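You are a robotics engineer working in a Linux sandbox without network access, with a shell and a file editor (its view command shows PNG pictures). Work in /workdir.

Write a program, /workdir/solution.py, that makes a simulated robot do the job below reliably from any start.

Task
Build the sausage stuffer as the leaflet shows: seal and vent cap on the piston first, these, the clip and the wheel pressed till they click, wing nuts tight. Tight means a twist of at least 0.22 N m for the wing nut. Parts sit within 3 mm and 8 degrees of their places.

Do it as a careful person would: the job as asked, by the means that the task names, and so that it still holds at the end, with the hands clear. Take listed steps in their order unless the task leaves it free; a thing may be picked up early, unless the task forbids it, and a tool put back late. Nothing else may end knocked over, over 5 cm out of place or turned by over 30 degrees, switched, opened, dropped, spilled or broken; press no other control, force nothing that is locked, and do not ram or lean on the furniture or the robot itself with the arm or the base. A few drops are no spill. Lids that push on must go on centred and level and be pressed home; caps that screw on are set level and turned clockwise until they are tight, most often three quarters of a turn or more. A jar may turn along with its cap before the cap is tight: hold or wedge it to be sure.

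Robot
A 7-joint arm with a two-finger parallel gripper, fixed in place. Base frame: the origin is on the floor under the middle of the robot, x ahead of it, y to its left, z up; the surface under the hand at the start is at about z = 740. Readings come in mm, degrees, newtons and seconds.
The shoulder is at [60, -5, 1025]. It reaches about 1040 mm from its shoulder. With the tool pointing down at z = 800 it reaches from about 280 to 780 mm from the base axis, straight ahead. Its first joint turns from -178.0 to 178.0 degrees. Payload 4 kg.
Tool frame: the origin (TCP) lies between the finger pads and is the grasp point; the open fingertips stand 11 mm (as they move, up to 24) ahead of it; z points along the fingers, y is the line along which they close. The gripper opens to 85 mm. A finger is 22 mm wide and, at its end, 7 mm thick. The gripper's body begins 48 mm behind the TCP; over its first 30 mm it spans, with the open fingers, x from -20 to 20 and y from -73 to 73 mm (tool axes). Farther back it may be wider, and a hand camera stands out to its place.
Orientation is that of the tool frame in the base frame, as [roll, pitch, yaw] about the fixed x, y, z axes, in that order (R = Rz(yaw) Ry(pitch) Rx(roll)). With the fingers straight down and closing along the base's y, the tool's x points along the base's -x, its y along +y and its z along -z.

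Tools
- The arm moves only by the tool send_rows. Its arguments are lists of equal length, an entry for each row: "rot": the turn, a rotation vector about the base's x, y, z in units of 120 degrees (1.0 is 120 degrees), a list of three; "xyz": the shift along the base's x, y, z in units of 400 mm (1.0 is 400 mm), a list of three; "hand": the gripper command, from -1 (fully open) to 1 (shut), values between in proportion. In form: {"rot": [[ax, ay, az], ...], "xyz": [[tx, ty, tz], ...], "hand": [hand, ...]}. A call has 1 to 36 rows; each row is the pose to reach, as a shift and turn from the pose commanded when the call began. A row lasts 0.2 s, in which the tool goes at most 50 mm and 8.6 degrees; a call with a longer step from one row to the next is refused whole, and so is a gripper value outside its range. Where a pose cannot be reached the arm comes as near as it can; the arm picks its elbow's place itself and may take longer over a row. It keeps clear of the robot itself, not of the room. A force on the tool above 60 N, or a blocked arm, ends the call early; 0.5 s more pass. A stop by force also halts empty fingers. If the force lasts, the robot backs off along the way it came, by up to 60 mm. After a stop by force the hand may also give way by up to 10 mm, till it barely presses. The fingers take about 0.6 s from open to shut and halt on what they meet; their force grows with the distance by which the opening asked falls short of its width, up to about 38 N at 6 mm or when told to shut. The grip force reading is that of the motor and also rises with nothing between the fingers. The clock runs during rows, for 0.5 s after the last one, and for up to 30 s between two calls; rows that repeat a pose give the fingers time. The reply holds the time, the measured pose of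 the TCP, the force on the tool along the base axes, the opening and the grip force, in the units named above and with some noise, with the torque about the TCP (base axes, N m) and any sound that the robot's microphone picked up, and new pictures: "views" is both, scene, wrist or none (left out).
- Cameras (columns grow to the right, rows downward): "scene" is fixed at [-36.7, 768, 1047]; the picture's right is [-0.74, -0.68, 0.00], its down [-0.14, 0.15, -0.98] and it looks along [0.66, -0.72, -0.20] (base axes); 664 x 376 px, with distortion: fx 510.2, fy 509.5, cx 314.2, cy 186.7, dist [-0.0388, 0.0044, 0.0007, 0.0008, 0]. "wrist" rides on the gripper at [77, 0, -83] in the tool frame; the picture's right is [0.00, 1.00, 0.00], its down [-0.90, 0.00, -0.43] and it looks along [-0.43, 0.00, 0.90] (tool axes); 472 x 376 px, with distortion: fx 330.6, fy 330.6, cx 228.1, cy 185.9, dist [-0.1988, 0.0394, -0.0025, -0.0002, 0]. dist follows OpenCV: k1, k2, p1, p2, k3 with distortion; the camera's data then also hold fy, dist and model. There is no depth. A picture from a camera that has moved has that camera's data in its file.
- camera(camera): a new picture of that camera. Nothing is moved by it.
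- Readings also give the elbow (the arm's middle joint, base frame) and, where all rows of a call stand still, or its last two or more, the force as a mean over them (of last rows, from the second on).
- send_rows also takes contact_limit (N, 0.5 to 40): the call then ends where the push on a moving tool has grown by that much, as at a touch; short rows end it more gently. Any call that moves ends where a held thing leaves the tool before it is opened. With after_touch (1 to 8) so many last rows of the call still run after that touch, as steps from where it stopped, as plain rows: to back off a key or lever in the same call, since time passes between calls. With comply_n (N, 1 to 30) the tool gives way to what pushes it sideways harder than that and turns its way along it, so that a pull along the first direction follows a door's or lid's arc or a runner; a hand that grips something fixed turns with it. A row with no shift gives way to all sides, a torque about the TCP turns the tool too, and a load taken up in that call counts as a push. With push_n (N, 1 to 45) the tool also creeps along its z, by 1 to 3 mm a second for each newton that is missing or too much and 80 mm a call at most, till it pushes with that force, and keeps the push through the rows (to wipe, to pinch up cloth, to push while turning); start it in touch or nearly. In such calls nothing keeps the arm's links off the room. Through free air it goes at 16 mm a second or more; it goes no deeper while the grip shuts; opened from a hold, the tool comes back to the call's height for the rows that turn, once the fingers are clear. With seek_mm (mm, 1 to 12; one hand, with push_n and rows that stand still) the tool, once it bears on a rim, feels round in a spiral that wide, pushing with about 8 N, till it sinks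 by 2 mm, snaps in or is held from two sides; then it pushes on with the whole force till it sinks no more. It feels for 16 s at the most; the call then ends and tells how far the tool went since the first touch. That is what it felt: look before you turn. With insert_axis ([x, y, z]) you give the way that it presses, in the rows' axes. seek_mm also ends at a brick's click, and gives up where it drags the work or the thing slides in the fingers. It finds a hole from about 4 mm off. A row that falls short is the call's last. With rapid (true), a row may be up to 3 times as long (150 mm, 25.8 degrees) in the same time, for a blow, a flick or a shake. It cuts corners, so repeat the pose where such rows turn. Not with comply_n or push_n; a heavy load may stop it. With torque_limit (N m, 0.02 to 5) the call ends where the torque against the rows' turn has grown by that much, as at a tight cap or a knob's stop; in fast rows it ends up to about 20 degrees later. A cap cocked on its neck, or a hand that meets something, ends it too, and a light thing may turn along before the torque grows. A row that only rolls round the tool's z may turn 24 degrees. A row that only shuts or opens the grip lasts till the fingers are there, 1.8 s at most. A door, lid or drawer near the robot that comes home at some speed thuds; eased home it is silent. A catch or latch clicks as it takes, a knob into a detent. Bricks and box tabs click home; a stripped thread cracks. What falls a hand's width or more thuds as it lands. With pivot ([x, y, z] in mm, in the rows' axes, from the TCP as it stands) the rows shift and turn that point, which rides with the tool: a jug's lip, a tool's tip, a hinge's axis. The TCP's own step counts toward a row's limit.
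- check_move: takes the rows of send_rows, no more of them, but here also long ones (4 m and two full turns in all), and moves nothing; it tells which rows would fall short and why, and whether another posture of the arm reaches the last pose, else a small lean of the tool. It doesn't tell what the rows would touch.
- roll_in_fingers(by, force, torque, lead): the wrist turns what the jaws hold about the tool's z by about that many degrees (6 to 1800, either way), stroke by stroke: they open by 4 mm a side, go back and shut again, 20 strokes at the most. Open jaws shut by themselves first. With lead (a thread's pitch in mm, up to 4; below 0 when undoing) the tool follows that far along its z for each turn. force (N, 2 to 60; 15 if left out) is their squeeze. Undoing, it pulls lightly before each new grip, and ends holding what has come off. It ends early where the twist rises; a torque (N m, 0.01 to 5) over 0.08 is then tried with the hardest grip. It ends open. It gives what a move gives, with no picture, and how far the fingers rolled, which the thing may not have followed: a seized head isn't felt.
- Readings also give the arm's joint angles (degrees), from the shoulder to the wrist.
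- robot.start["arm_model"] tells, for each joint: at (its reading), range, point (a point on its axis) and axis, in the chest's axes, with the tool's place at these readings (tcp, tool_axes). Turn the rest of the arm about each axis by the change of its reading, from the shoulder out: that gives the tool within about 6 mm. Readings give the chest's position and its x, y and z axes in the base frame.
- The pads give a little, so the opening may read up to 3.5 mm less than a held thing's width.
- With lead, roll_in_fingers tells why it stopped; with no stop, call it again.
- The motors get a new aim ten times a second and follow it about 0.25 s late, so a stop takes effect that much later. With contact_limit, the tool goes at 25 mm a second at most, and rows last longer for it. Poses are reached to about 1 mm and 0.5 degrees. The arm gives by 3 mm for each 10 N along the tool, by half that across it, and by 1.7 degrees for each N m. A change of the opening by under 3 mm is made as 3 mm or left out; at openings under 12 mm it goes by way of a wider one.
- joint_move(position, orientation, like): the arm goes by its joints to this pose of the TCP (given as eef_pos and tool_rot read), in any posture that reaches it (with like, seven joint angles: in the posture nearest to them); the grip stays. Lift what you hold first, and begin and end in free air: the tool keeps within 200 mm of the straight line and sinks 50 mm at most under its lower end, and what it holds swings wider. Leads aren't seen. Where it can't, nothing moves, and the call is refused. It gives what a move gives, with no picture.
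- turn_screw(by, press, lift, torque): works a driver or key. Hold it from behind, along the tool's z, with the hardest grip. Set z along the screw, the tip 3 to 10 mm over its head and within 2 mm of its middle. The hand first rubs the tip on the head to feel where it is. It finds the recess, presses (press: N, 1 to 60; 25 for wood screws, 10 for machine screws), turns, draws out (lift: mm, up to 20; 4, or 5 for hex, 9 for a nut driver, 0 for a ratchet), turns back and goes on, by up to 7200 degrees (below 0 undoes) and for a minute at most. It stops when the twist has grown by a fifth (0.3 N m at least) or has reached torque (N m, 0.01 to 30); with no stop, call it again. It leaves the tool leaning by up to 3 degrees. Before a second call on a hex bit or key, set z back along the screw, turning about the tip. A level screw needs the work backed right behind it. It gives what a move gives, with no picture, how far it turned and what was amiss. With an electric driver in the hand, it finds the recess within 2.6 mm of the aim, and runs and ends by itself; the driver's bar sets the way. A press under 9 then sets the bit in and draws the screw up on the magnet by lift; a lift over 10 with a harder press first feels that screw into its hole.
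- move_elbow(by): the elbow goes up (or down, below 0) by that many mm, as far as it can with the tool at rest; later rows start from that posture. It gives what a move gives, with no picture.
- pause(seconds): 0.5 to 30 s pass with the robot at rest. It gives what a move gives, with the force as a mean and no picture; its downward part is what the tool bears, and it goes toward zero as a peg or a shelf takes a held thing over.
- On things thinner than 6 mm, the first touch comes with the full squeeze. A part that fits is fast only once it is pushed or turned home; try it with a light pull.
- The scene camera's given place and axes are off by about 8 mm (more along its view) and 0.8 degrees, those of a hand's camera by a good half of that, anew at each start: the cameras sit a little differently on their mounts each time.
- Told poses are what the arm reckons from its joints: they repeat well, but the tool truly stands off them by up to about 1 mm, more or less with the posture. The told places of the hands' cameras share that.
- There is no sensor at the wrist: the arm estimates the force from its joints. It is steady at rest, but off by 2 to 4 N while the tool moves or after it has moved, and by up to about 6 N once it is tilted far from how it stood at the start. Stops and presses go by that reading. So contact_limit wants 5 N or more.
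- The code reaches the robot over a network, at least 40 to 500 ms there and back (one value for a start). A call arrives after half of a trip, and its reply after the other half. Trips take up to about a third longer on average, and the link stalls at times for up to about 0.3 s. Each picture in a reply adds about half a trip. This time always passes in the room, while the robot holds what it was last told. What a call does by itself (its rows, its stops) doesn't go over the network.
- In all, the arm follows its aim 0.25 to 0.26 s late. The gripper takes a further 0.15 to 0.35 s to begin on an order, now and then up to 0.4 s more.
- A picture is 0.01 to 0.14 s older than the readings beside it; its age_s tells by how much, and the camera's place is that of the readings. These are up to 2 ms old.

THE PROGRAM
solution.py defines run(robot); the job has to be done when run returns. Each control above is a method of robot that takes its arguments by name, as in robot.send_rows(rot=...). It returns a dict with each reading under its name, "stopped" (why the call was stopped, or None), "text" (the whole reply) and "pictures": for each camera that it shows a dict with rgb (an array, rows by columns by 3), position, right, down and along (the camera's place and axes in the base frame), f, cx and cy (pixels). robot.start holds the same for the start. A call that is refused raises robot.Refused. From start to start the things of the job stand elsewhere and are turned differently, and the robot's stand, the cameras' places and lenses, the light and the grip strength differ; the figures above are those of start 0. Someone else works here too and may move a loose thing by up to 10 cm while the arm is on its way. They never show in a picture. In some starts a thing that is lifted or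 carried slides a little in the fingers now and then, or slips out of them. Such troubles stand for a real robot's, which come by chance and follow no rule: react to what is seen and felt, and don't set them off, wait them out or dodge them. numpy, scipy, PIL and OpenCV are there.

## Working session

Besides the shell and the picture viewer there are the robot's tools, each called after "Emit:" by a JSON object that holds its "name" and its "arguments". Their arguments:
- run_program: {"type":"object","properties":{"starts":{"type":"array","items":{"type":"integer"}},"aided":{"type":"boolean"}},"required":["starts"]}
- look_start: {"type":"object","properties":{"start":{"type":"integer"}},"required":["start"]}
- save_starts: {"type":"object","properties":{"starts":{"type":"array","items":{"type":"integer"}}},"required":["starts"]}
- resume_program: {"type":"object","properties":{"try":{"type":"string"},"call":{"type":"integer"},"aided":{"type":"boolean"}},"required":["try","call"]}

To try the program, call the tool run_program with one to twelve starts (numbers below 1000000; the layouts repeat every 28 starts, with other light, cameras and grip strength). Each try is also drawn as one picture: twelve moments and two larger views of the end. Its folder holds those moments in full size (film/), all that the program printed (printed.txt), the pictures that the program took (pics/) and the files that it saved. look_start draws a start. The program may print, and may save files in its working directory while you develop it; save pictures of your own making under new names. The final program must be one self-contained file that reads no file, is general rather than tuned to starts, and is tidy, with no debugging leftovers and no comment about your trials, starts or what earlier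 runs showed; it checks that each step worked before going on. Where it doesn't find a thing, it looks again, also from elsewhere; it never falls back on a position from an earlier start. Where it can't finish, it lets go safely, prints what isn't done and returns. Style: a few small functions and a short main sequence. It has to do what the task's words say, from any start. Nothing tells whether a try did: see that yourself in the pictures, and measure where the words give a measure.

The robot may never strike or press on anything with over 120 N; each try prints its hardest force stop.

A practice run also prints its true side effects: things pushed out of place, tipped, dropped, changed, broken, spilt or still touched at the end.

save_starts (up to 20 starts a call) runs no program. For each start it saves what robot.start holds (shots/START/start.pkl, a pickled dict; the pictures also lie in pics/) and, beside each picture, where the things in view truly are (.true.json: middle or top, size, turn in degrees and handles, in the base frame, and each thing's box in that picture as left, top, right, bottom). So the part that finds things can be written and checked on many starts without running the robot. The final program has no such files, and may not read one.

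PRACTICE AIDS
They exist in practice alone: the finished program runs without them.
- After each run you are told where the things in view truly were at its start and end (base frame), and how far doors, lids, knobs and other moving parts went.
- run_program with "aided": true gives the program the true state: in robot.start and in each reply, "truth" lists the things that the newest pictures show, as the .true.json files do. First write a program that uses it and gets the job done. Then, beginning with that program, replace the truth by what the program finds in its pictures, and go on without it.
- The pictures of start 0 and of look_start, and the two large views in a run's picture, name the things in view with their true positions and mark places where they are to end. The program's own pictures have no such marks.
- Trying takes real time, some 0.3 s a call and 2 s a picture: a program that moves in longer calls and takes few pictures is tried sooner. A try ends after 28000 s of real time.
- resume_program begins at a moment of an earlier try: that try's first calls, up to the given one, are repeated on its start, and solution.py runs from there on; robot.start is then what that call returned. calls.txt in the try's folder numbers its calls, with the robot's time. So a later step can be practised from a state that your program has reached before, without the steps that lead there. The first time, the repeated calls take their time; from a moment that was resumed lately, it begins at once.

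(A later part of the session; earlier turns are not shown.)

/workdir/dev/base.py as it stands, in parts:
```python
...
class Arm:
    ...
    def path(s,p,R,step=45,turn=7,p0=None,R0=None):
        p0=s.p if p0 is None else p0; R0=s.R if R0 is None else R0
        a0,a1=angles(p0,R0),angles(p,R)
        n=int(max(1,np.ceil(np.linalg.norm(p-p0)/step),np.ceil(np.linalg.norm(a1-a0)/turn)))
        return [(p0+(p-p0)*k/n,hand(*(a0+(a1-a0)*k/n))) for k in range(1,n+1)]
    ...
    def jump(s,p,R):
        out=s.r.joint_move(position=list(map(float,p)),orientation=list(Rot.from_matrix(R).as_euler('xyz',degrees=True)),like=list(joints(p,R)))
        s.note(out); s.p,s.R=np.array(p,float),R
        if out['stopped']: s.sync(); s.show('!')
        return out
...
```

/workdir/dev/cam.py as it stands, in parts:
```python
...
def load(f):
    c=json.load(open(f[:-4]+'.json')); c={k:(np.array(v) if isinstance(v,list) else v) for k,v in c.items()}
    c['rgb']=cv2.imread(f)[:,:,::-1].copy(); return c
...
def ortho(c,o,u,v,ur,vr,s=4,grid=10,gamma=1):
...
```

View /workdir/tmp/b.png

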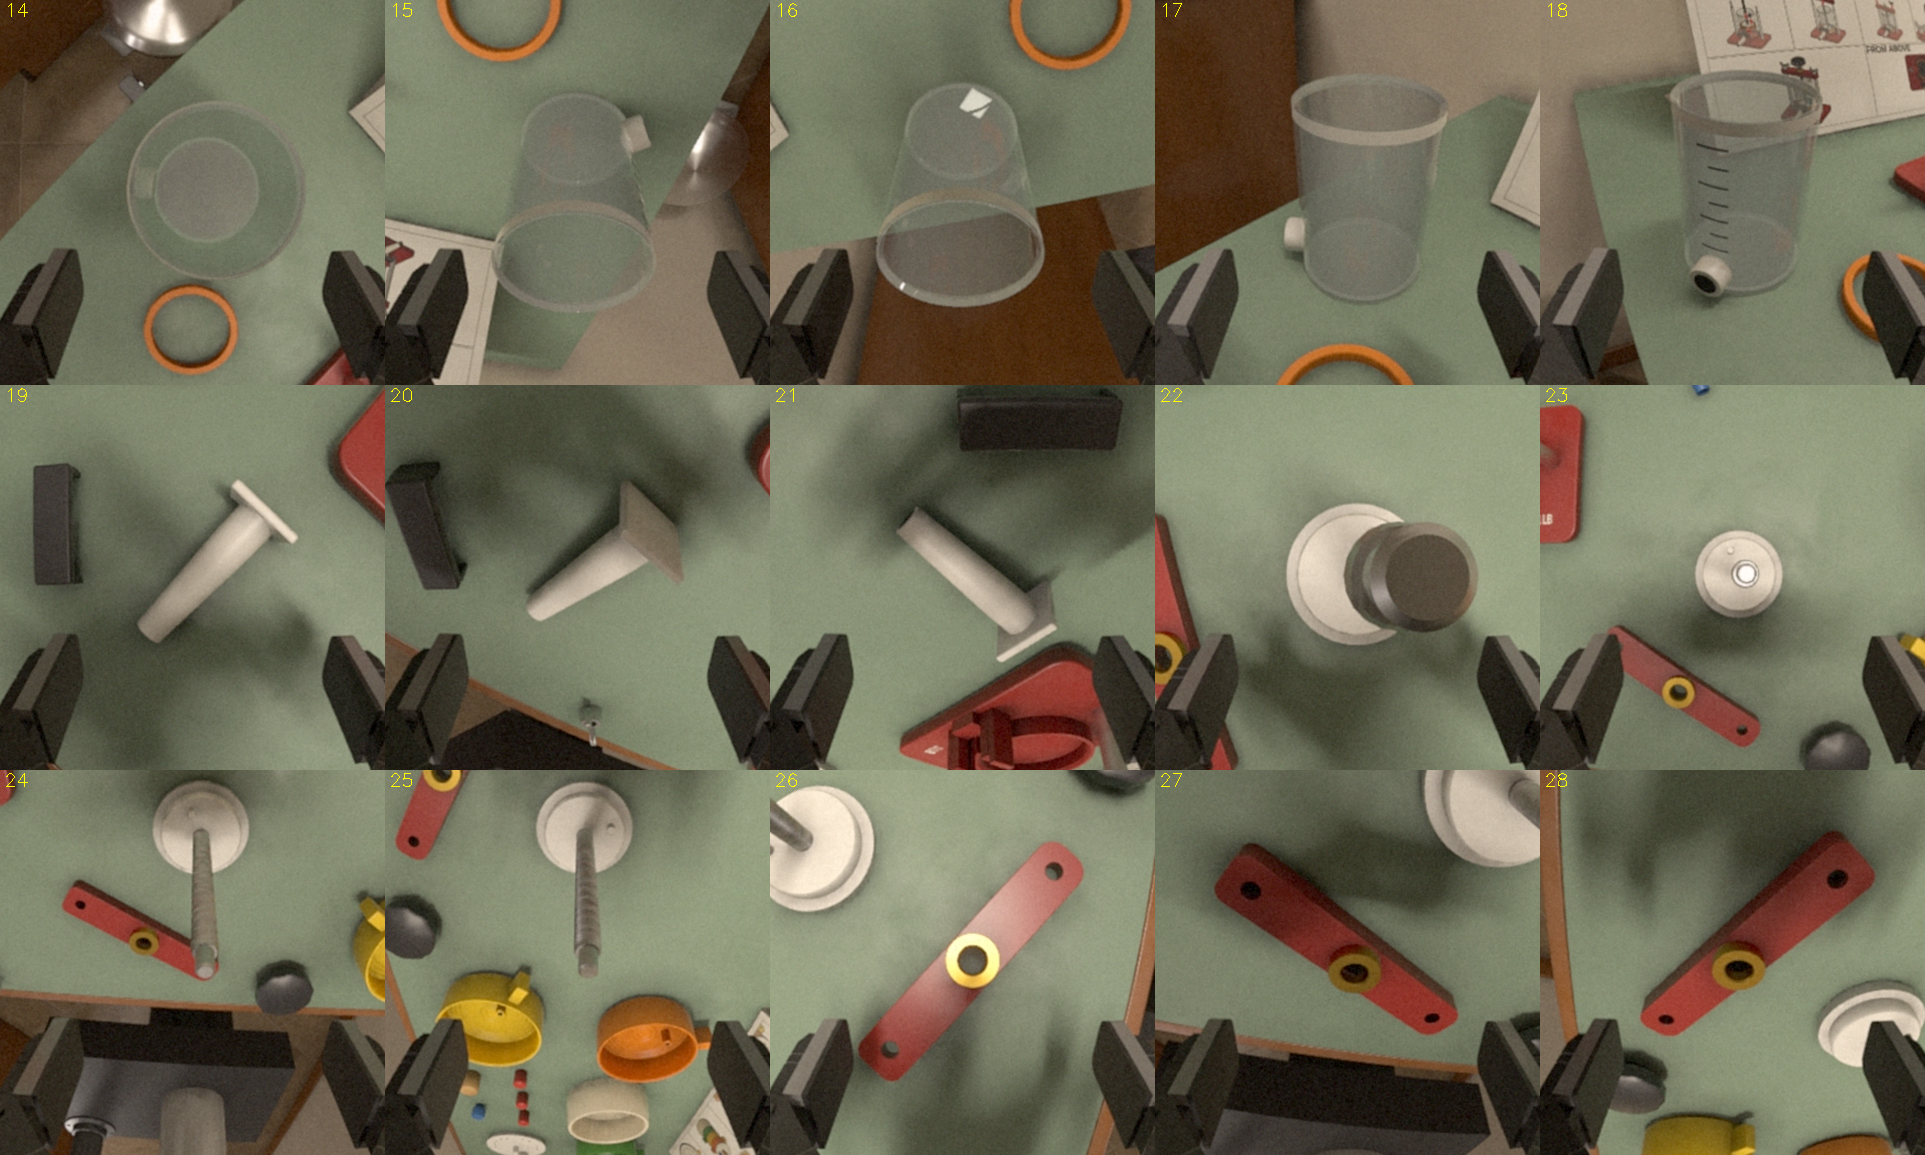

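View /workdir/tmp/a.png

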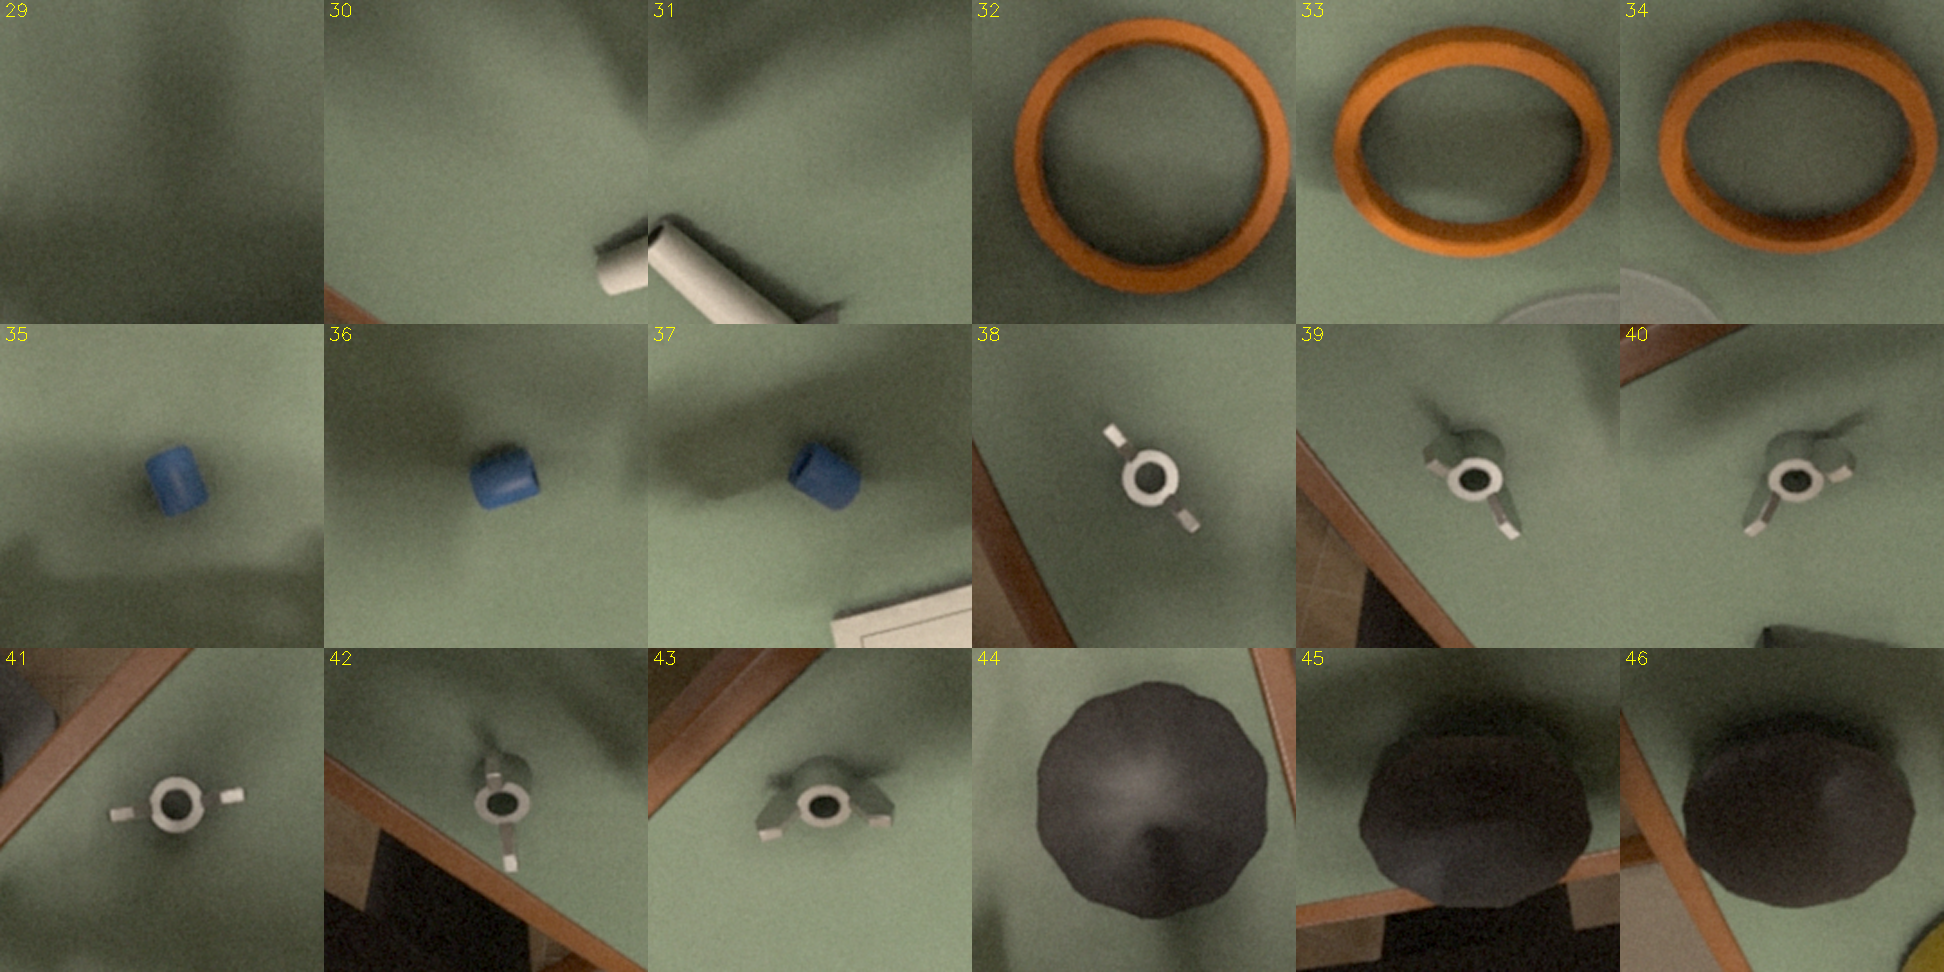

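```bash
cd /workdir; cat > dev/o.py <<'E'
import sys; sys.path.insert(0,'/workdir/dev')
from cam import *; import pickle
M=pickle.load(open('/workdir/runs/008_start4/meta.pkl','rb'))
def ax(a): a=np.radians(a); return np.array([np.cos(a),np.sin(a),0]),np.array([-np.sin(a),np.cos(a),0])
Z=np.array([0,0,1.])
def tile(ims,cols,f='/workdir/tmp/a.png'):
    H=max(i.shape[0] for i in ims);W=max(i.shape[1] for i in ims)
    ims=[np.pad(i,((0,H-i.shape[0]+2),(0,W-i.shape[1]+2),(0,0))) for i in ims]
    while len(ims)%cols: ims.append(np.zeros_like(ims[0]))
    cv2.imwrite(f,np.vstack([np.hstack(ims[i:i+cols]) for i in range(0,len(ims),cols)]))
E
python3 - <<'E'
import sys; sys.path.insert(0,'/workdir/dev')
from o import *
u,v=ax(-85); o=np.array([537,257,0.])
tile([ortho(M[3]['cam'],o+Z*752,u,-v,(-95,95),(-70,75),5,10,.7),ortho(M[8]['cam'],o+Z*784,u,-v,(-45,45),(10,80),10.3,5,.7),
 ortho(M[2]['cam'],o-v*57+Z*740,u,-Z,(-45,45),(-60,10),10.3,5,.7),ortho(M[1]['cam'],o+u*22+Z*740,v,-Z,(-70,20),(-60,10),10.3,5,.7)],2)
E
```

```text
(no output)
```

View /workdir/tmp/a.png

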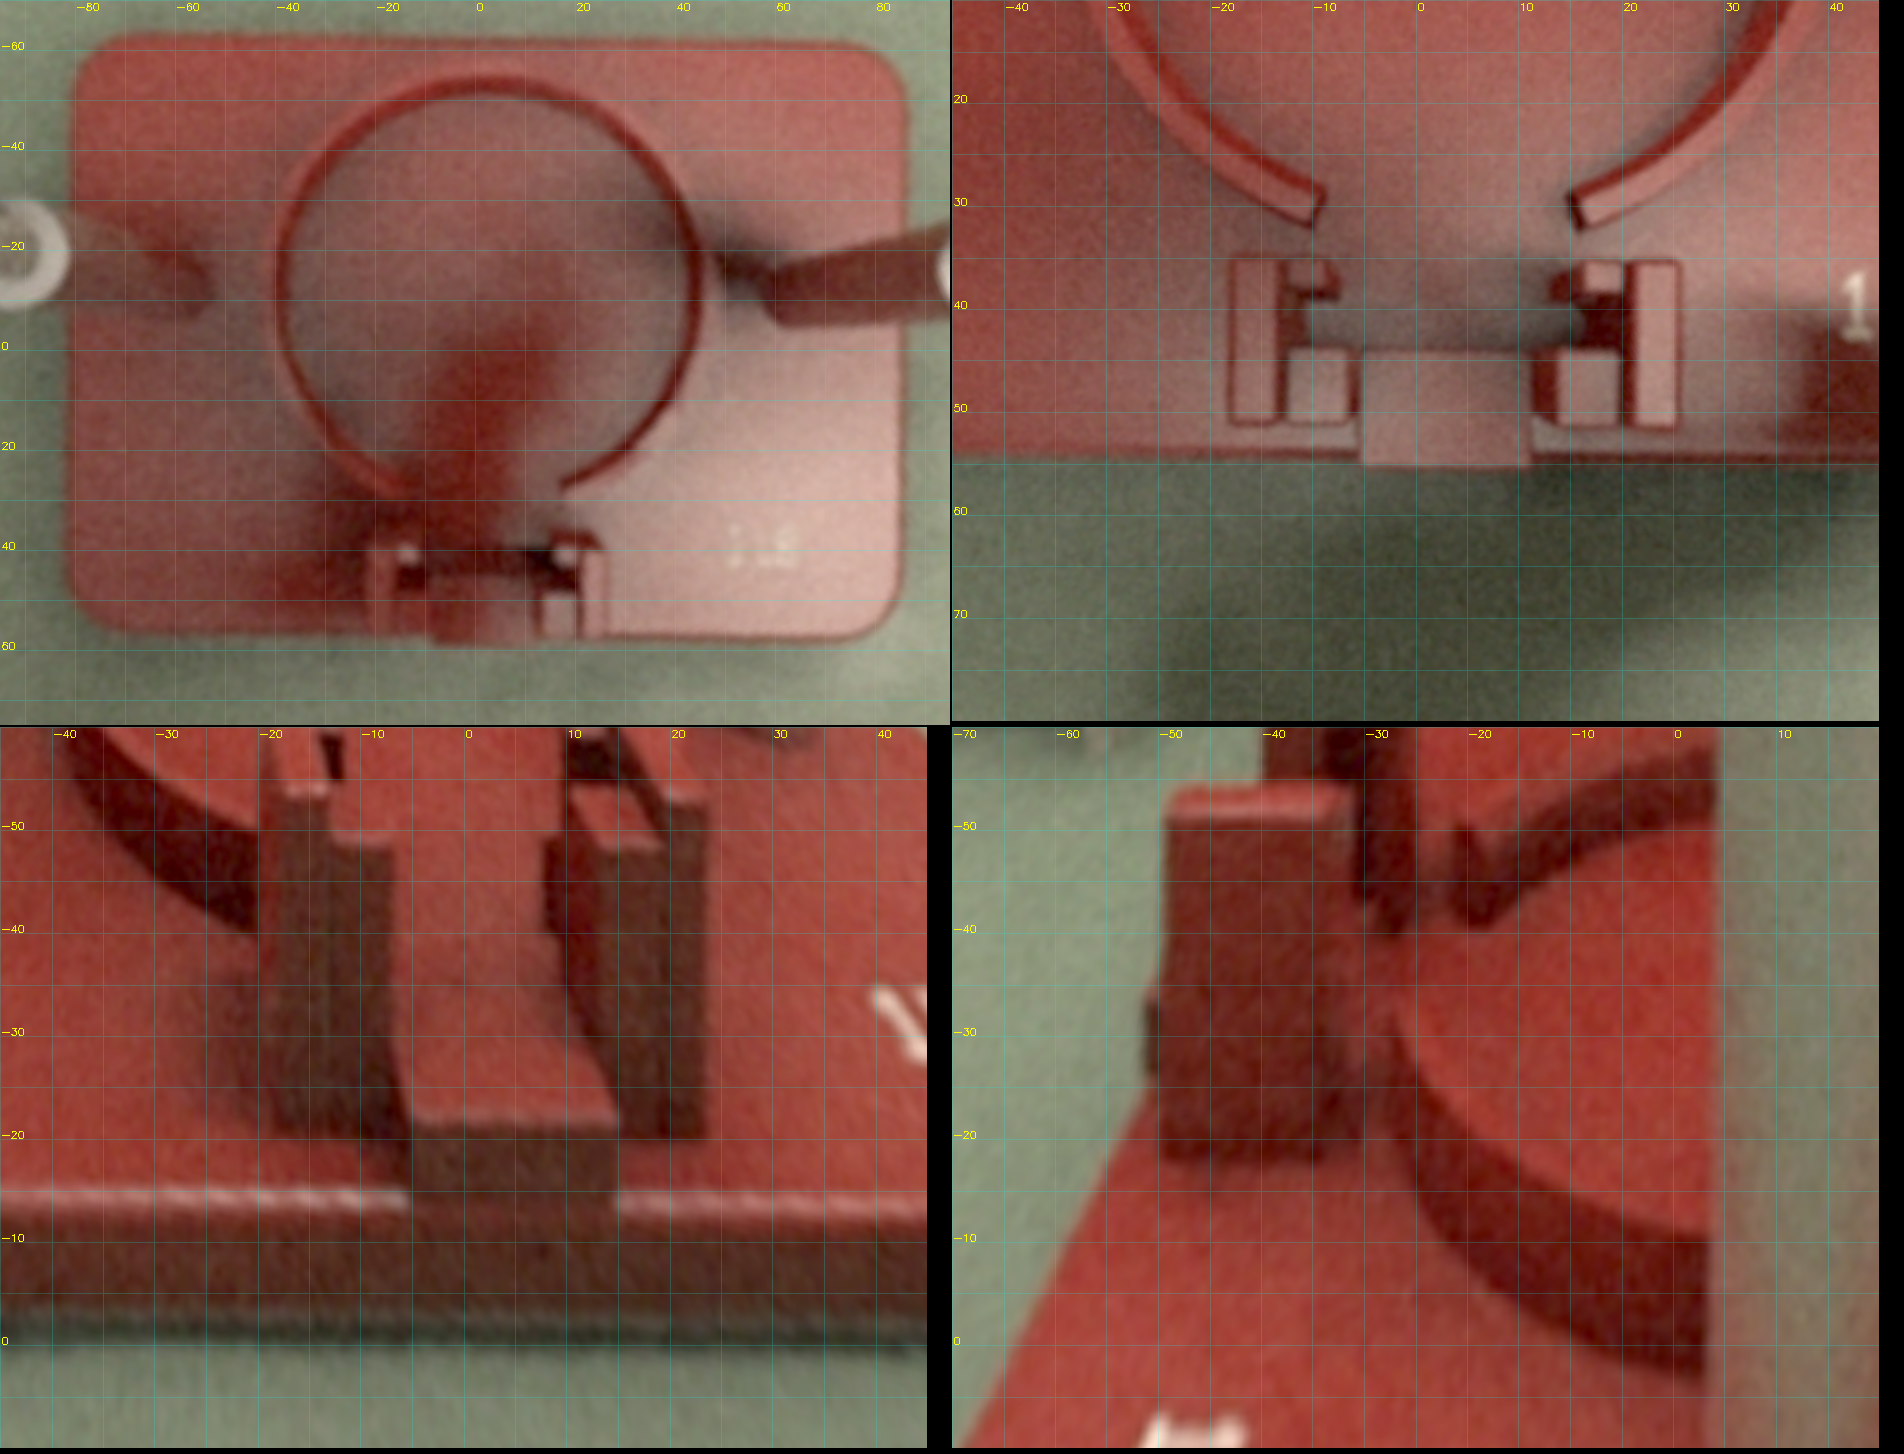

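```bash
cd /workdir; cat > dev/vis.py <<'E'
import numpy as np, cv2
from scipy.spatial.transform import Rotation as Rot
Z=np.array([0,0,1.])
def rpy(a): return Rot.from_euler('xyz',a,degrees=True).as_matrix()
def frame(p=(0,0,0),a=(0,0,0)):
    T=np.eye(4); T[:3,:3]=rpy(a); T[:3,3]=p; return T
def twist(d):
    T=np.eye(4); T[:3,:3]=Rot.from_rotvec(d[3:],degrees=True).as_matrix(); T[:3,3]=d[:3]; return T
inv=np.linalg.inv
def put(T,P): return np.asarray(P)@T[:3,:3].T+T[:3,3]
def lathe(profile,at=(0,0),n=24,arc=None):
    a=np.linspace(0,2*np.pi,n+1) if arc is None else np.radians(np.linspace(*arc,n+1))
    return np.array([np.c_[at[0]+r*np.cos(a),at[1]+r*np.sin(a),0*a+z] for r,z in profile])
def rod(r,z0,z1,at=(0,0),n=24): return lathe([(0,z0),(r,z0),(r,z1),(0,z1)],at,n)
def tube(ri,ro,z0,z1,at=(0,0),n=40,arc=None): return lathe([(ri,z0),(ro,z0),(ro,z1),(ri,z1),(ri,z0)],at,n,arc)
def prism(xy,z0,z1):
    xy=np.array([*xy,xy[0]],float); c=0*xy+xy[:-1].mean(0)
    return np.array([np.c_[o,0*o[:,0]+z] for o,z in ((c,z0),(xy,z0),(xy,z1),(c,z1))])
def box(x0,x1,y0,y1,z0,z1,r=0):
    (x0,x1),(y0,y1)=sorted((x0,x1)),sorted((y0,y1))
    C=[(x1-r,y1-r),(x0+r,y1-r),(x0+r,y0+r),(x1-r,y0+r)]
    return prism([(x+r*np.cos(a),y+r*np.sin(a)) for k,(x,y) in enumerate(C) for a in (k+np.linspace(0,1,5 if r else 1))*np.pi/2],z0,z1)
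class Mesh:
    def __init__(s,solids):
        Q,E,A=[],[],[]
        for g in solids:
            q=np.stack([g[:-1,:-1],g[:-1,1:],g[1:,1:],g[1:,:-1]],2)
            i=sum(map(len,Q))+np.arange(q[...,0,0].size).reshape(q.shape[:2]); Q.append(q.reshape(-1,4,3))
            E+=[q[:,:,:2].reshape(-1,2,3),q[:,:,::3].reshape(-1,2,3)]
            A+=[np.c_[i.ravel(),np.roll(i,1,k).ravel()] for k in (0,1)]
        s.quads=np.vstack(Q); n=np.cross(s.quads[:,2]-s.quads[:,0],s.quads[:,3]-s.quads[:,1])
        s.normals=n/np.linalg.norm(n,axis=1,keepdims=True)
        s.edges,s.sides=np.vstack(E),np.vstack(A)
        s.length=np.linalg.norm(s.edges[:,1]-s.edges[:,0],axis=1)
        s.sharp=(s.normals[s.sides[:,0]]*s.normals[s.sides[:,1]]).sum(1)<.8
    def facing(s,eye): return ((eye-s.quads[:,0])*s.normals).sum(1)>0
    def outline(s,eye,step,clear=False):
        f=s.facing(eye)[s.sides]
        k=np.flatnonzero((f[:,0]!=f[:,1])|s.sharp&(f.any(1)|clear))
        ends=np.cumsum(s.length[k]); at=np.arange(step/2,ends[-1],step); j=np.searchsorted(ends,at)
        return k[j],1-(ends[j]-at)/s.length[k[j]]
    def points(s,k,t): return s.edges[k,0]+t[:,None]*(s.edges[k,1]-s.edges[k,0])
    def hides(s,eye,P):
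        f=s.facing(eye); v=s.quads[f]-eye; n=s.normals[f]; P=P-eye
        out=P@n.T<(n*v[:,0]).sum(1)-.4
        for k in range(4): out&=P@np.cross(v[:,k],v[:,k-1]).T>=-1e-3
        return out.any(1)
class Shot:
    def __init__(s,c,tool=None,gap=85):
        s.rgb=c['rgb']; s.img=cv2.GaussianBlur(c['rgb'].astype(np.float32),(0,0),.7)
        s.told=np.eye(4); s.told[:3]=np.c_[c['right'],c['down'],c['along'],c['position']]
        s.K=np.array([[c['f'],0,c['cx']],[0,c['fy'],c['cy']],[0,0,1]]); s.dist=np.array(c['dist']); s.tool=tool; s.gap=gap
    def pixels(s,q):
        x,y=np.moveaxis(q[...,:2]/np.maximum(q[...,2:],1),-1,0); k1,k2,p1,p2,_=s.dist
        r=x*x+y*y; g=1+k1*r+k2*r*r
        return np.stack([x*g+2*p1*x*y+p2*(r+2*x*x),y*g+p1*(r+2*y*y)+2*p2*x*y],-1)*s.K.diagonal()[:2]+s.K[:2,2]
    def inside(s,u,m=3): return ((u>m)&(u<np.array(s.rgb.shape[1::-1])-1-m)).all(-1)
    def contrast(s,u,n,reach):
        k=np.arange(-reach-1,reach+1.01,.5); t=n[:,::-1]*[1,-1]
        m=(u[:,None]+k[:,None]*n[:,None]).astype(np.float32)
        v=sum(cv2.remap(s.img,m+(a*t[:,None]).astype(np.float32),None,cv2.INTER_CUBIC,borderMode=cv2.BORDER_REPLICATE) for a in(-1.2,0,1.2))/3
        g=np.linalg.norm(v[:,2:]-v[:,:-2],axis=2)/np.sqrt(v[:,1:-1].mean(2)+20)
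        return k[1:-1],g
    def seek(s,u,n,reach):
        k,g=s.contrast(u,n,reach); a,b,c=g[:,:-2],g[:,1:-1],g[:,2:]
        sc=np.where((b>=a)&(b>c),np.sqrt(b)*np.exp(-(k[1:-1]/reach)**2),0); j=sc.argmax(1); i=np.arange(len(u))
        a,b,c=a[i,j],b[i,j],c[i,j]
        return k[1:-1][j]+.25*(a-c)/np.minimum(a-2*b+c,-1e-6),np.where(sc[i,j]>0,b,0)
def tip(g): return 24-57.15+np.sqrt(57.15**2-(g/2-6.2)**2)
def fingers(g):
    t,h=tip(g),g/2
    return Mesh([box(x0,x1,s*y0,s*y1,z0,z1) for s in(1,-1) for x0,x1,y0,y1,z0,z1 in ((-12.5,12.5,h-1,h+16,t-39,t+1.5),(-22,22,min(h-3,5),h+35,-75,t-38))])
def trace(shot,mesh,T,fix,step=3,clear=False,others=()):
    "visible edge samples of mesh at pose T"
    C=shot.told@fix; M=inv(C)@T; eye=inv(M)[:3,3]
    k,t=mesh.outline(eye,step*np.linalg.norm(eye)/shot.K[0,0],clear); P=mesh.points(k,t)
    q=put(M,P); u=shot.pixels(q)
    d=shot.pixels(put(M,mesh.points(k,t+.1/mesh.length[k])))-u; L=np.linalg.norm(d,axis=1)
    ok=shot.inside(u)&(q[:,2]>20)&(L*q[:,2]/shot.K[0,0]>.03)&(np.abs(q[:,:2]).max(1)<q[:,2])
    if not clear: ok[ok]=~mesh.hides(eye,P[ok])
    for m,U in others:
        B=inv(U); ok[ok]=~m.hides(put(B,C[:3,3]),put(B@T,P[ok]))
    return k[ok],t[ok],u[ok],(d[:,::-1]*[1,-1]/np.maximum(L,1e-9)[:,None])[ok]
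E
cat > dev/dims.py <<'E'
import sys; sys.path.insert(0,'/workdir/dev')
from vis import *; import pickle
def stand(d):
    g=d
    S=[box(-g['px'],g['px'],g['py0'],g['py1'],0,g['pz'],g['pr']),tube(g['si'],g['so'],g['pz'],g['sz'],arc=(-71,251)),box(-g['dx'],g['dx'],g['dy0'],g['fy1'],g['pz'],g['dz'])]
    for s in(1,-1):
        S+=[box(s*g['wx0'],s*g['wx1'],g['wy0'],g['wy1'],g['pz'],g['wz']),box(s*g['bx'],s*g['wx0'],g['by0'],g['wy1'],g['pz'],g['lz']),box(s*g['fx'],s*g['wx0'],g['wy0'],g['fy1'],g['pz'],g['lz']),
            lathe([(0,g['pz']),(g['r'],g['pz']),(g['r'],g['h']),(g['rs'],g['h']),(g['rs'],g['hs']),(0,g['hs'])],(s*g['post'],0))]
    return Mesh(S)
STAND=dict(px=85,py0=-72,py1=50,pz=14,pr=13,si=38.5,so=41.5,sz=26,dx=10,dy0=-72,dz=21,fy1=-57.5,wx0=17.5,wx1=22.5,wy0=-65.5,wy1=-48.5,wz=50,bx=13,by0=-52,lz=46,fx=10.5,r=7,h=140,rs=4,hs=168,post=62)
def shots(M,idx): return [Shot(M[i]['cam'],frame(M[i]['p'],M[i]['r'])) for i in idx]
FING=fingers(85)
def measure(make,dims,free,T,S,fix,reaches,dof=(0,1,5),cal=False,clear=False,pershot=0.,verbose=True,prior=3.):
    dims=dict(dims); adj=[np.zeros(6) for s in S]
    for reach in reaches:
        mesh=make(dims); alts=[make({**dims,n:dims[n]+.05}) for n in free]
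        J,r,w=[],[],[]
        for si,s in enumerate(S):
            f=fix@twist(adj[si])
            k,t,u,n=trace(s,mesh,T,f,2,clear,[(FING,s.tool)] if s.gap==85 else [])
            if not len(k): continue
            off,g=s.seek(u,n,reach); C=inv(s.told@f); P=mesh.points(k,t)
            px=lambda M,P:((s.pixels(put(M,P))-u)*n).sum(1)
            cols=[px(C@T,m.points(k,t))/.05 for m in alts]+[px(C@T@twist(np.eye(6)[a]*.01),P)/.01 for a in dof]
            cam=[px(inv(twist(np.eye(6)[a]*.01))@C@T,P)/.01 for a in range(6)]
            cols+=[c*cal for c in cam]
            for sj in range(len(S)): cols+=[c*(sj==si)*(pershot>0) for c in cam]
            J.append(np.array(cols).T); r.append(off); w.append(np.clip(g/.6,0,1)**2)
        J,r,w=np.vstack(J),np.concatenate(r),np.concatenate(w)
        nf=len(free); nd=len(dof)
        lam=np.r_[np.full(nf,prior),np.full(nd+6,1e-2),np.tile([1,1,1,30,30,30],len(S))*(pershot or 1)]
        x0=np.r_[np.zeros(nf+nd+6),np.concatenate(adj)]; x=np.zeros(J.shape[1])
        for it in range(6):
            W=w/(1+((r-J@x)/(reach/(3+it)+.15))**2)
            x=np.linalg.solve(J.T@(W[:,None]*J)+np.diag(lam),J.T@(W*r)-lam*x0)
        for n,v in zip(free,x): dims[n]+=v
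        d=np.zeros(6); d[list(dof)]=x[nf:nf+nd]; T=T@twist(d); fix=fix@twist(x[nf+nd:nf+nd+6])
        for si in range(len(S)): adj[si]+=x[nf+nd+6+6*si:][:6]
    if verbose:
        print('med res %.2f n %d'%(np.median(np.abs((r-J@x)[w>.5])),len(r)),'pose',T[:3,3].round(2),Rot.from_matrix(T[:3,:3]).as_euler('xyz',degrees=True).round(2))
        if cal: print('fix',fix[:3,3].round(2),Rot.from_matrix(fix[:3,:3]).as_rotvec(degrees=True).round(2))
        if free: print({k:round(float(v),1) for k,v in dims.items()})
    return dims,T,fix,adj
def overlay(s,mesh,T,fix,sc=3,clear=False,pad=15,others=(),size=None):
    k,t,u,n=trace(s,mesh,T,fix,2.,clear,others)
    lo=np.maximum(u.min(0)-pad,0).astype(int); hi=(u.max(0)+pad).astype(int)
    im=(255*(s.rgb[lo[1]:hi[1],lo[0]:hi[0],::-1]/255.)**.7).astype(np.uint8)
    if size: sc=size/max(im.shape[:2])
    im=cv2.resize(im,None,fx=sc,fy=sc,interpolation=cv2.INTER_CUBIC)
    for p in ((u-lo+.5)*sc-.5): cv2.circle(im,tuple(np.round(p).astype(int)),0,(255,255,0),2 if sc>5 else 1)
    return im
def tile(ims,cols,f='/workdir/tmp/a.png'):
    H=max(i.shape[0] for i in ims);W=max(i.shape[1] for i in ims)
    ims=[np.pad(i,((0,H-i.shape[0]+2),(0,W-i.shape[1]+2),(0,0))) for i in ims]
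    while len(ims)%cols: ims.append(np.zeros_like(ims[0]))
    cv2.imwrite(f,np.vstack([np.hstack(ims[i:i+cols]) for i in range(0,len(ims),cols)]))
if __name__=='__main__':
    M=pickle.load(open('/workdir/runs/008_start4/meta.pkl','rb')); S=shots(M,range(14))
    T=frame((537,257,740),(0,0,-85))@frame((0,11,0)); fix=np.eye(4)
    d,T,fix,_=measure(stand,STAND,[],T,S,fix,[14,12,10,8,6],cal=True)
    d,T,fix,_=measure(stand,d,list(d),T,S,fix,[8,6,5,4,3,3,2,2],cal=True)
    d,T,fix,adj=measure(stand,d,list(d),T,S,fix,[3,2,2,2,1.5,1.5],cal=True,pershot=10)
    print(np.round(adj,2)); pickle.dump((d,T,fix),open('/workdir/tmp/st.pkl','wb'))
    tile([overlay(S[i],stand(d),T,fix@twist(adj[i]),size=900) for i in (2,7,8,6)],2)
E
time python3 dev/dims.py
```

```text
med res 1.02 n 15963 pose [546.98 256.84 740.  ] [  0.     0.   -85.49]
fix [-4.68  0.7  -6.17] [-0.31  0.31 -0.38]
med res 0.44 n 15938 pose [545.9  257.02 740.  ] [  0.     0.   -85.05]
fix [-5.15  1.74 -4.4 ] [-0.09  0.41 -0.56]
{'px': 84.1, 'py0': -69.5, 'py1': 51.1, 'pz': 13.2, 'pr': 12.8, 'si': 40.1, 'so': 42.0, 'sz': 22.6, 'dx': 10.1, 'dy0': -69.7, 'dz': 22.5, 'fy1': -56.3, 'wx0': 16.9, 'wx1': 21.9, 'wy0': -63.4, 'wy1': -47.3, 'wz': 49.2, 'bx': 12.8, 'by0': -50.4, 'lz': 44.4, 'fx': 10.4, 'r': 6.9, 'h': 141.6, 'rs': 3.8, 'hs': 168.9, 'post': 62.1}
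med res 0.34 n 15955 pose [546.01 257.01 740.  ] [  0.     0.   -85.11]
fix [-4.94  1.64 -4.18] [-0.09  0.36 -0.53]
{'px': 84.1, 'py0': -69.7, 'py1': 51.0, 'pz': 13.1, 'pr': 13.3, 'si': 40.0, 'so': 41.8, 'sz': 22.6, 'dx': 10.1, 'dy0': -69.7, 'dz': 22.2, 'fy1': -56.2, 'wx0': 16.8, 'wx1': 21.9, 'wy0': -63.5, 'wy1': -47.6, 'wz': 49.2, 'bx': 12.8, 'by0': -50.4, 'lz': 44.2, 'fx': 10.4, 'r': 6.9, 'h': 141.7, 'rs': 3.8, 'hs': 169.4, 'post': 62.0}
[[ 0.18  0.09 -0.23 -0.04  0.01 -0.01]
 [-0.08 -0.14 -0.06  0.    0.03 -0.02]
 [ 0.15  0.33 -0.02 -0.03  0.01  0.  ]
 [ 0.12 -0.1   0.47 -0.03  0.04 -0.01]
 [ 0.05  0.1   0.04 -0.04 -0.02  0.03]
 [-0.18 -0.08 -0.16  0.02 -0.   -0.01]
 [-0.02 -0.09  0.03  0.02  0.02  0.01]
 [ 0.08  0.03 -0.14 -0.01  0.   -0.01]
 [-0.08 -0.03  0.28  0.04 -0.03  0.  ]
 [-0.1  -0.02 -0.1   0.   -0.02 -0.03]
 [ 0.04 -0.    0.05  0.03  0.   -0.02]
 [-0.07 -0.03 -0.29  0.03 -0.01 -0.01]
 [-0.08  0.01  0.12 -0.    0.01  0.06]
 [-0.01 -0.05  0.01  0.   -0.03  0.04]]
real	0m5.523s
user	0m10.256s
sys	0m0.272s
```

View /workdir/tmp/a.png

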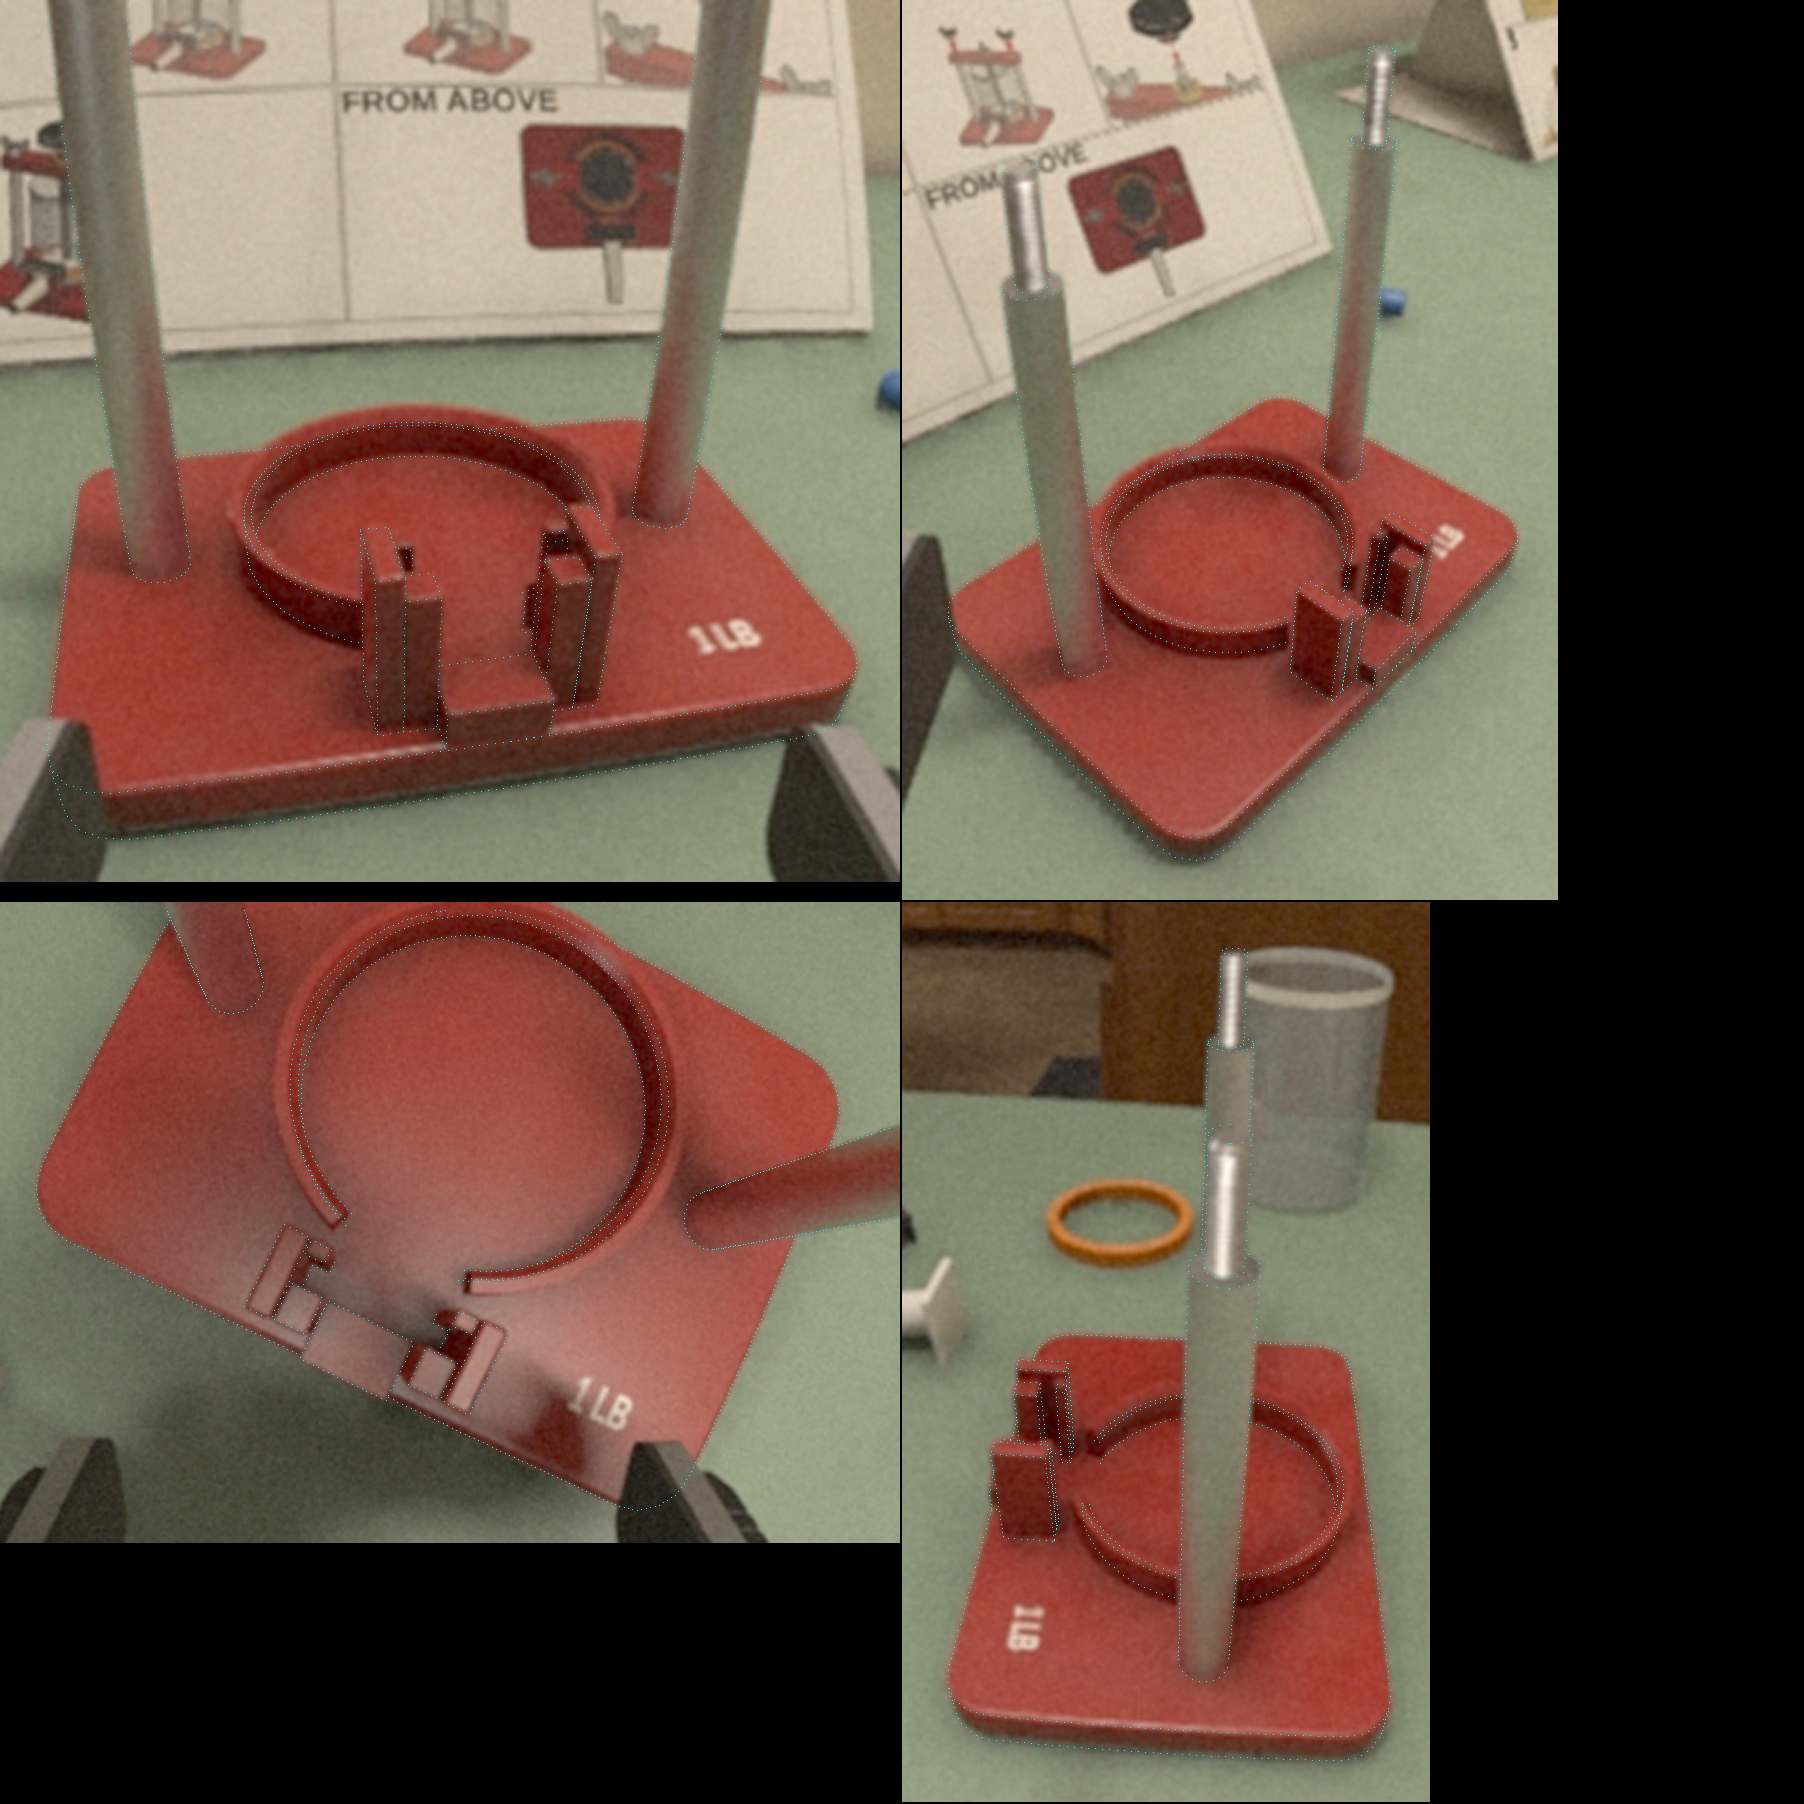

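```bash
cd /workdir; sed -i "s/g\['py1'\],0,g\['pz'\]/g['py1'],g['p0'],g['pz']/; s/^STAND=.*/STAND=dict(p0=1.5,px=84.5,py0=-70,py1=51,pz=13.3,pr=13,si=40,so=43.5,sz=25.5,dx=10,dy0=-70,dz=22,fy1=-56.2,wx0=17,wx1=22,wy0=-63.5,wy1=-47.5,wz=49.2,bx=13,by0=-50.4,lz=44.3,fx=10.5,r=7,h=141.7,rs=4,hs=169,post=62)/; s/list(d),T,S,fix,\[8,6,5,4,3,3,2,2\]/[],T,S,fix,[6,5,4,3,3,2,2]/" dev/dims.py; python3 dev/dims.py | head -8
cat >> dev/o.py <<'E'
import vis
_,_,FIX=pickle.load(open('/workdir/tmp/st.pkl','rb'))
def C(i):
    c=dict(M[i]['cam']); T=np.eye(4); T[:3]=np.c_[c['right'],c['down'],c['along'],c['position']]; T=T@FIX
    c['right'],c['down'],c['along'],c['position']=T[:3].T; return c
E
python3 - <<'E'
import sys; sys.path.insert(0,'/workdir/dev')
from o import *
ims=[]
u,v=ax(-88); o=np.array([395,337,0.]); ims.append(ortho(C(19),o+Z*752,u,-v,(-45,45),(-45,45),7,5,.7))
u,v=ax(48); o=np.array([363,397,0.]); ims.append(ortho(C(19),o+Z*757,u,-v,(-45,45),(-45,45),7,5,.7))
u,v=ax(25); o=np.array([469,30,0.]); ims.append(ortho(C(23),o+Z*757,u,-v,(-45,45),(-45,45),7,5,1.5))
u,v=ax(105); o=np.array([312,507,0.]); ims.append(ortho(C(38),o+Z*753,u,-v,(-22,23),(-22,23),14,5,.7))
u,v=ax(54); o=np.array([303,237,0.]); ims.append(ortho(C(43),o+Z*740,u,-Z,(-22,23),(-35,10),14,5,.7))
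u,v=ax(-140); o=np.array([559,513,0.]); ims.append(ortho(C(17),o+Z*740,v,-Z,(-70,70),(-130,10),4.5,10,.7))
tile(ims,3)
E
```

```text
med res 0.64 n 15934 pose [545.97 257.01 740.  ] [  0.    0.  -85.1]
fix [-5.09  1.63 -4.85] [-0.11  0.39 -0.55]
med res 0.53 n 15963 pose [545.99 257.   740.  ] [  0.    0.  -85.1]
fix [-5.12  1.48 -4.72] [-0.13  0.4  -0.56]
med res 0.32 n 15948 pose [545.96 257.04 740.  ] [  0.     0.   -85.09]
fix [-4.95  1.59 -4.2 ] [-0.11  0.36 -0.53]
{'p0': 2.3, 'px': 84.1, 'py0': -69.7, 'py1': 51.1, 'pz': 13.1, 'pr': 13.2, 'si': 40.0, 'so': 44.2, 'sz': 23.0, 'dx': 10.1, 'dy0': -69.7, 'dz': 22.3, 'fy1': -56.2, 'wx0': 16.8, 'wx1': 21.9, 'wy0': -63.5, 'wy1': -47.6, 'wz': 49.3, 'bx': 12.8, 'by0': -50.3, 'lz': 44.3, 'fx': 10.4, 'r': 6.9, 'h': 141.6, 'rs': 3.8, 'hs': 169.4, 'post': 62.0}
[[ 0.18  0.09 -0.21 -0.04  0.01 -0.  ]
```

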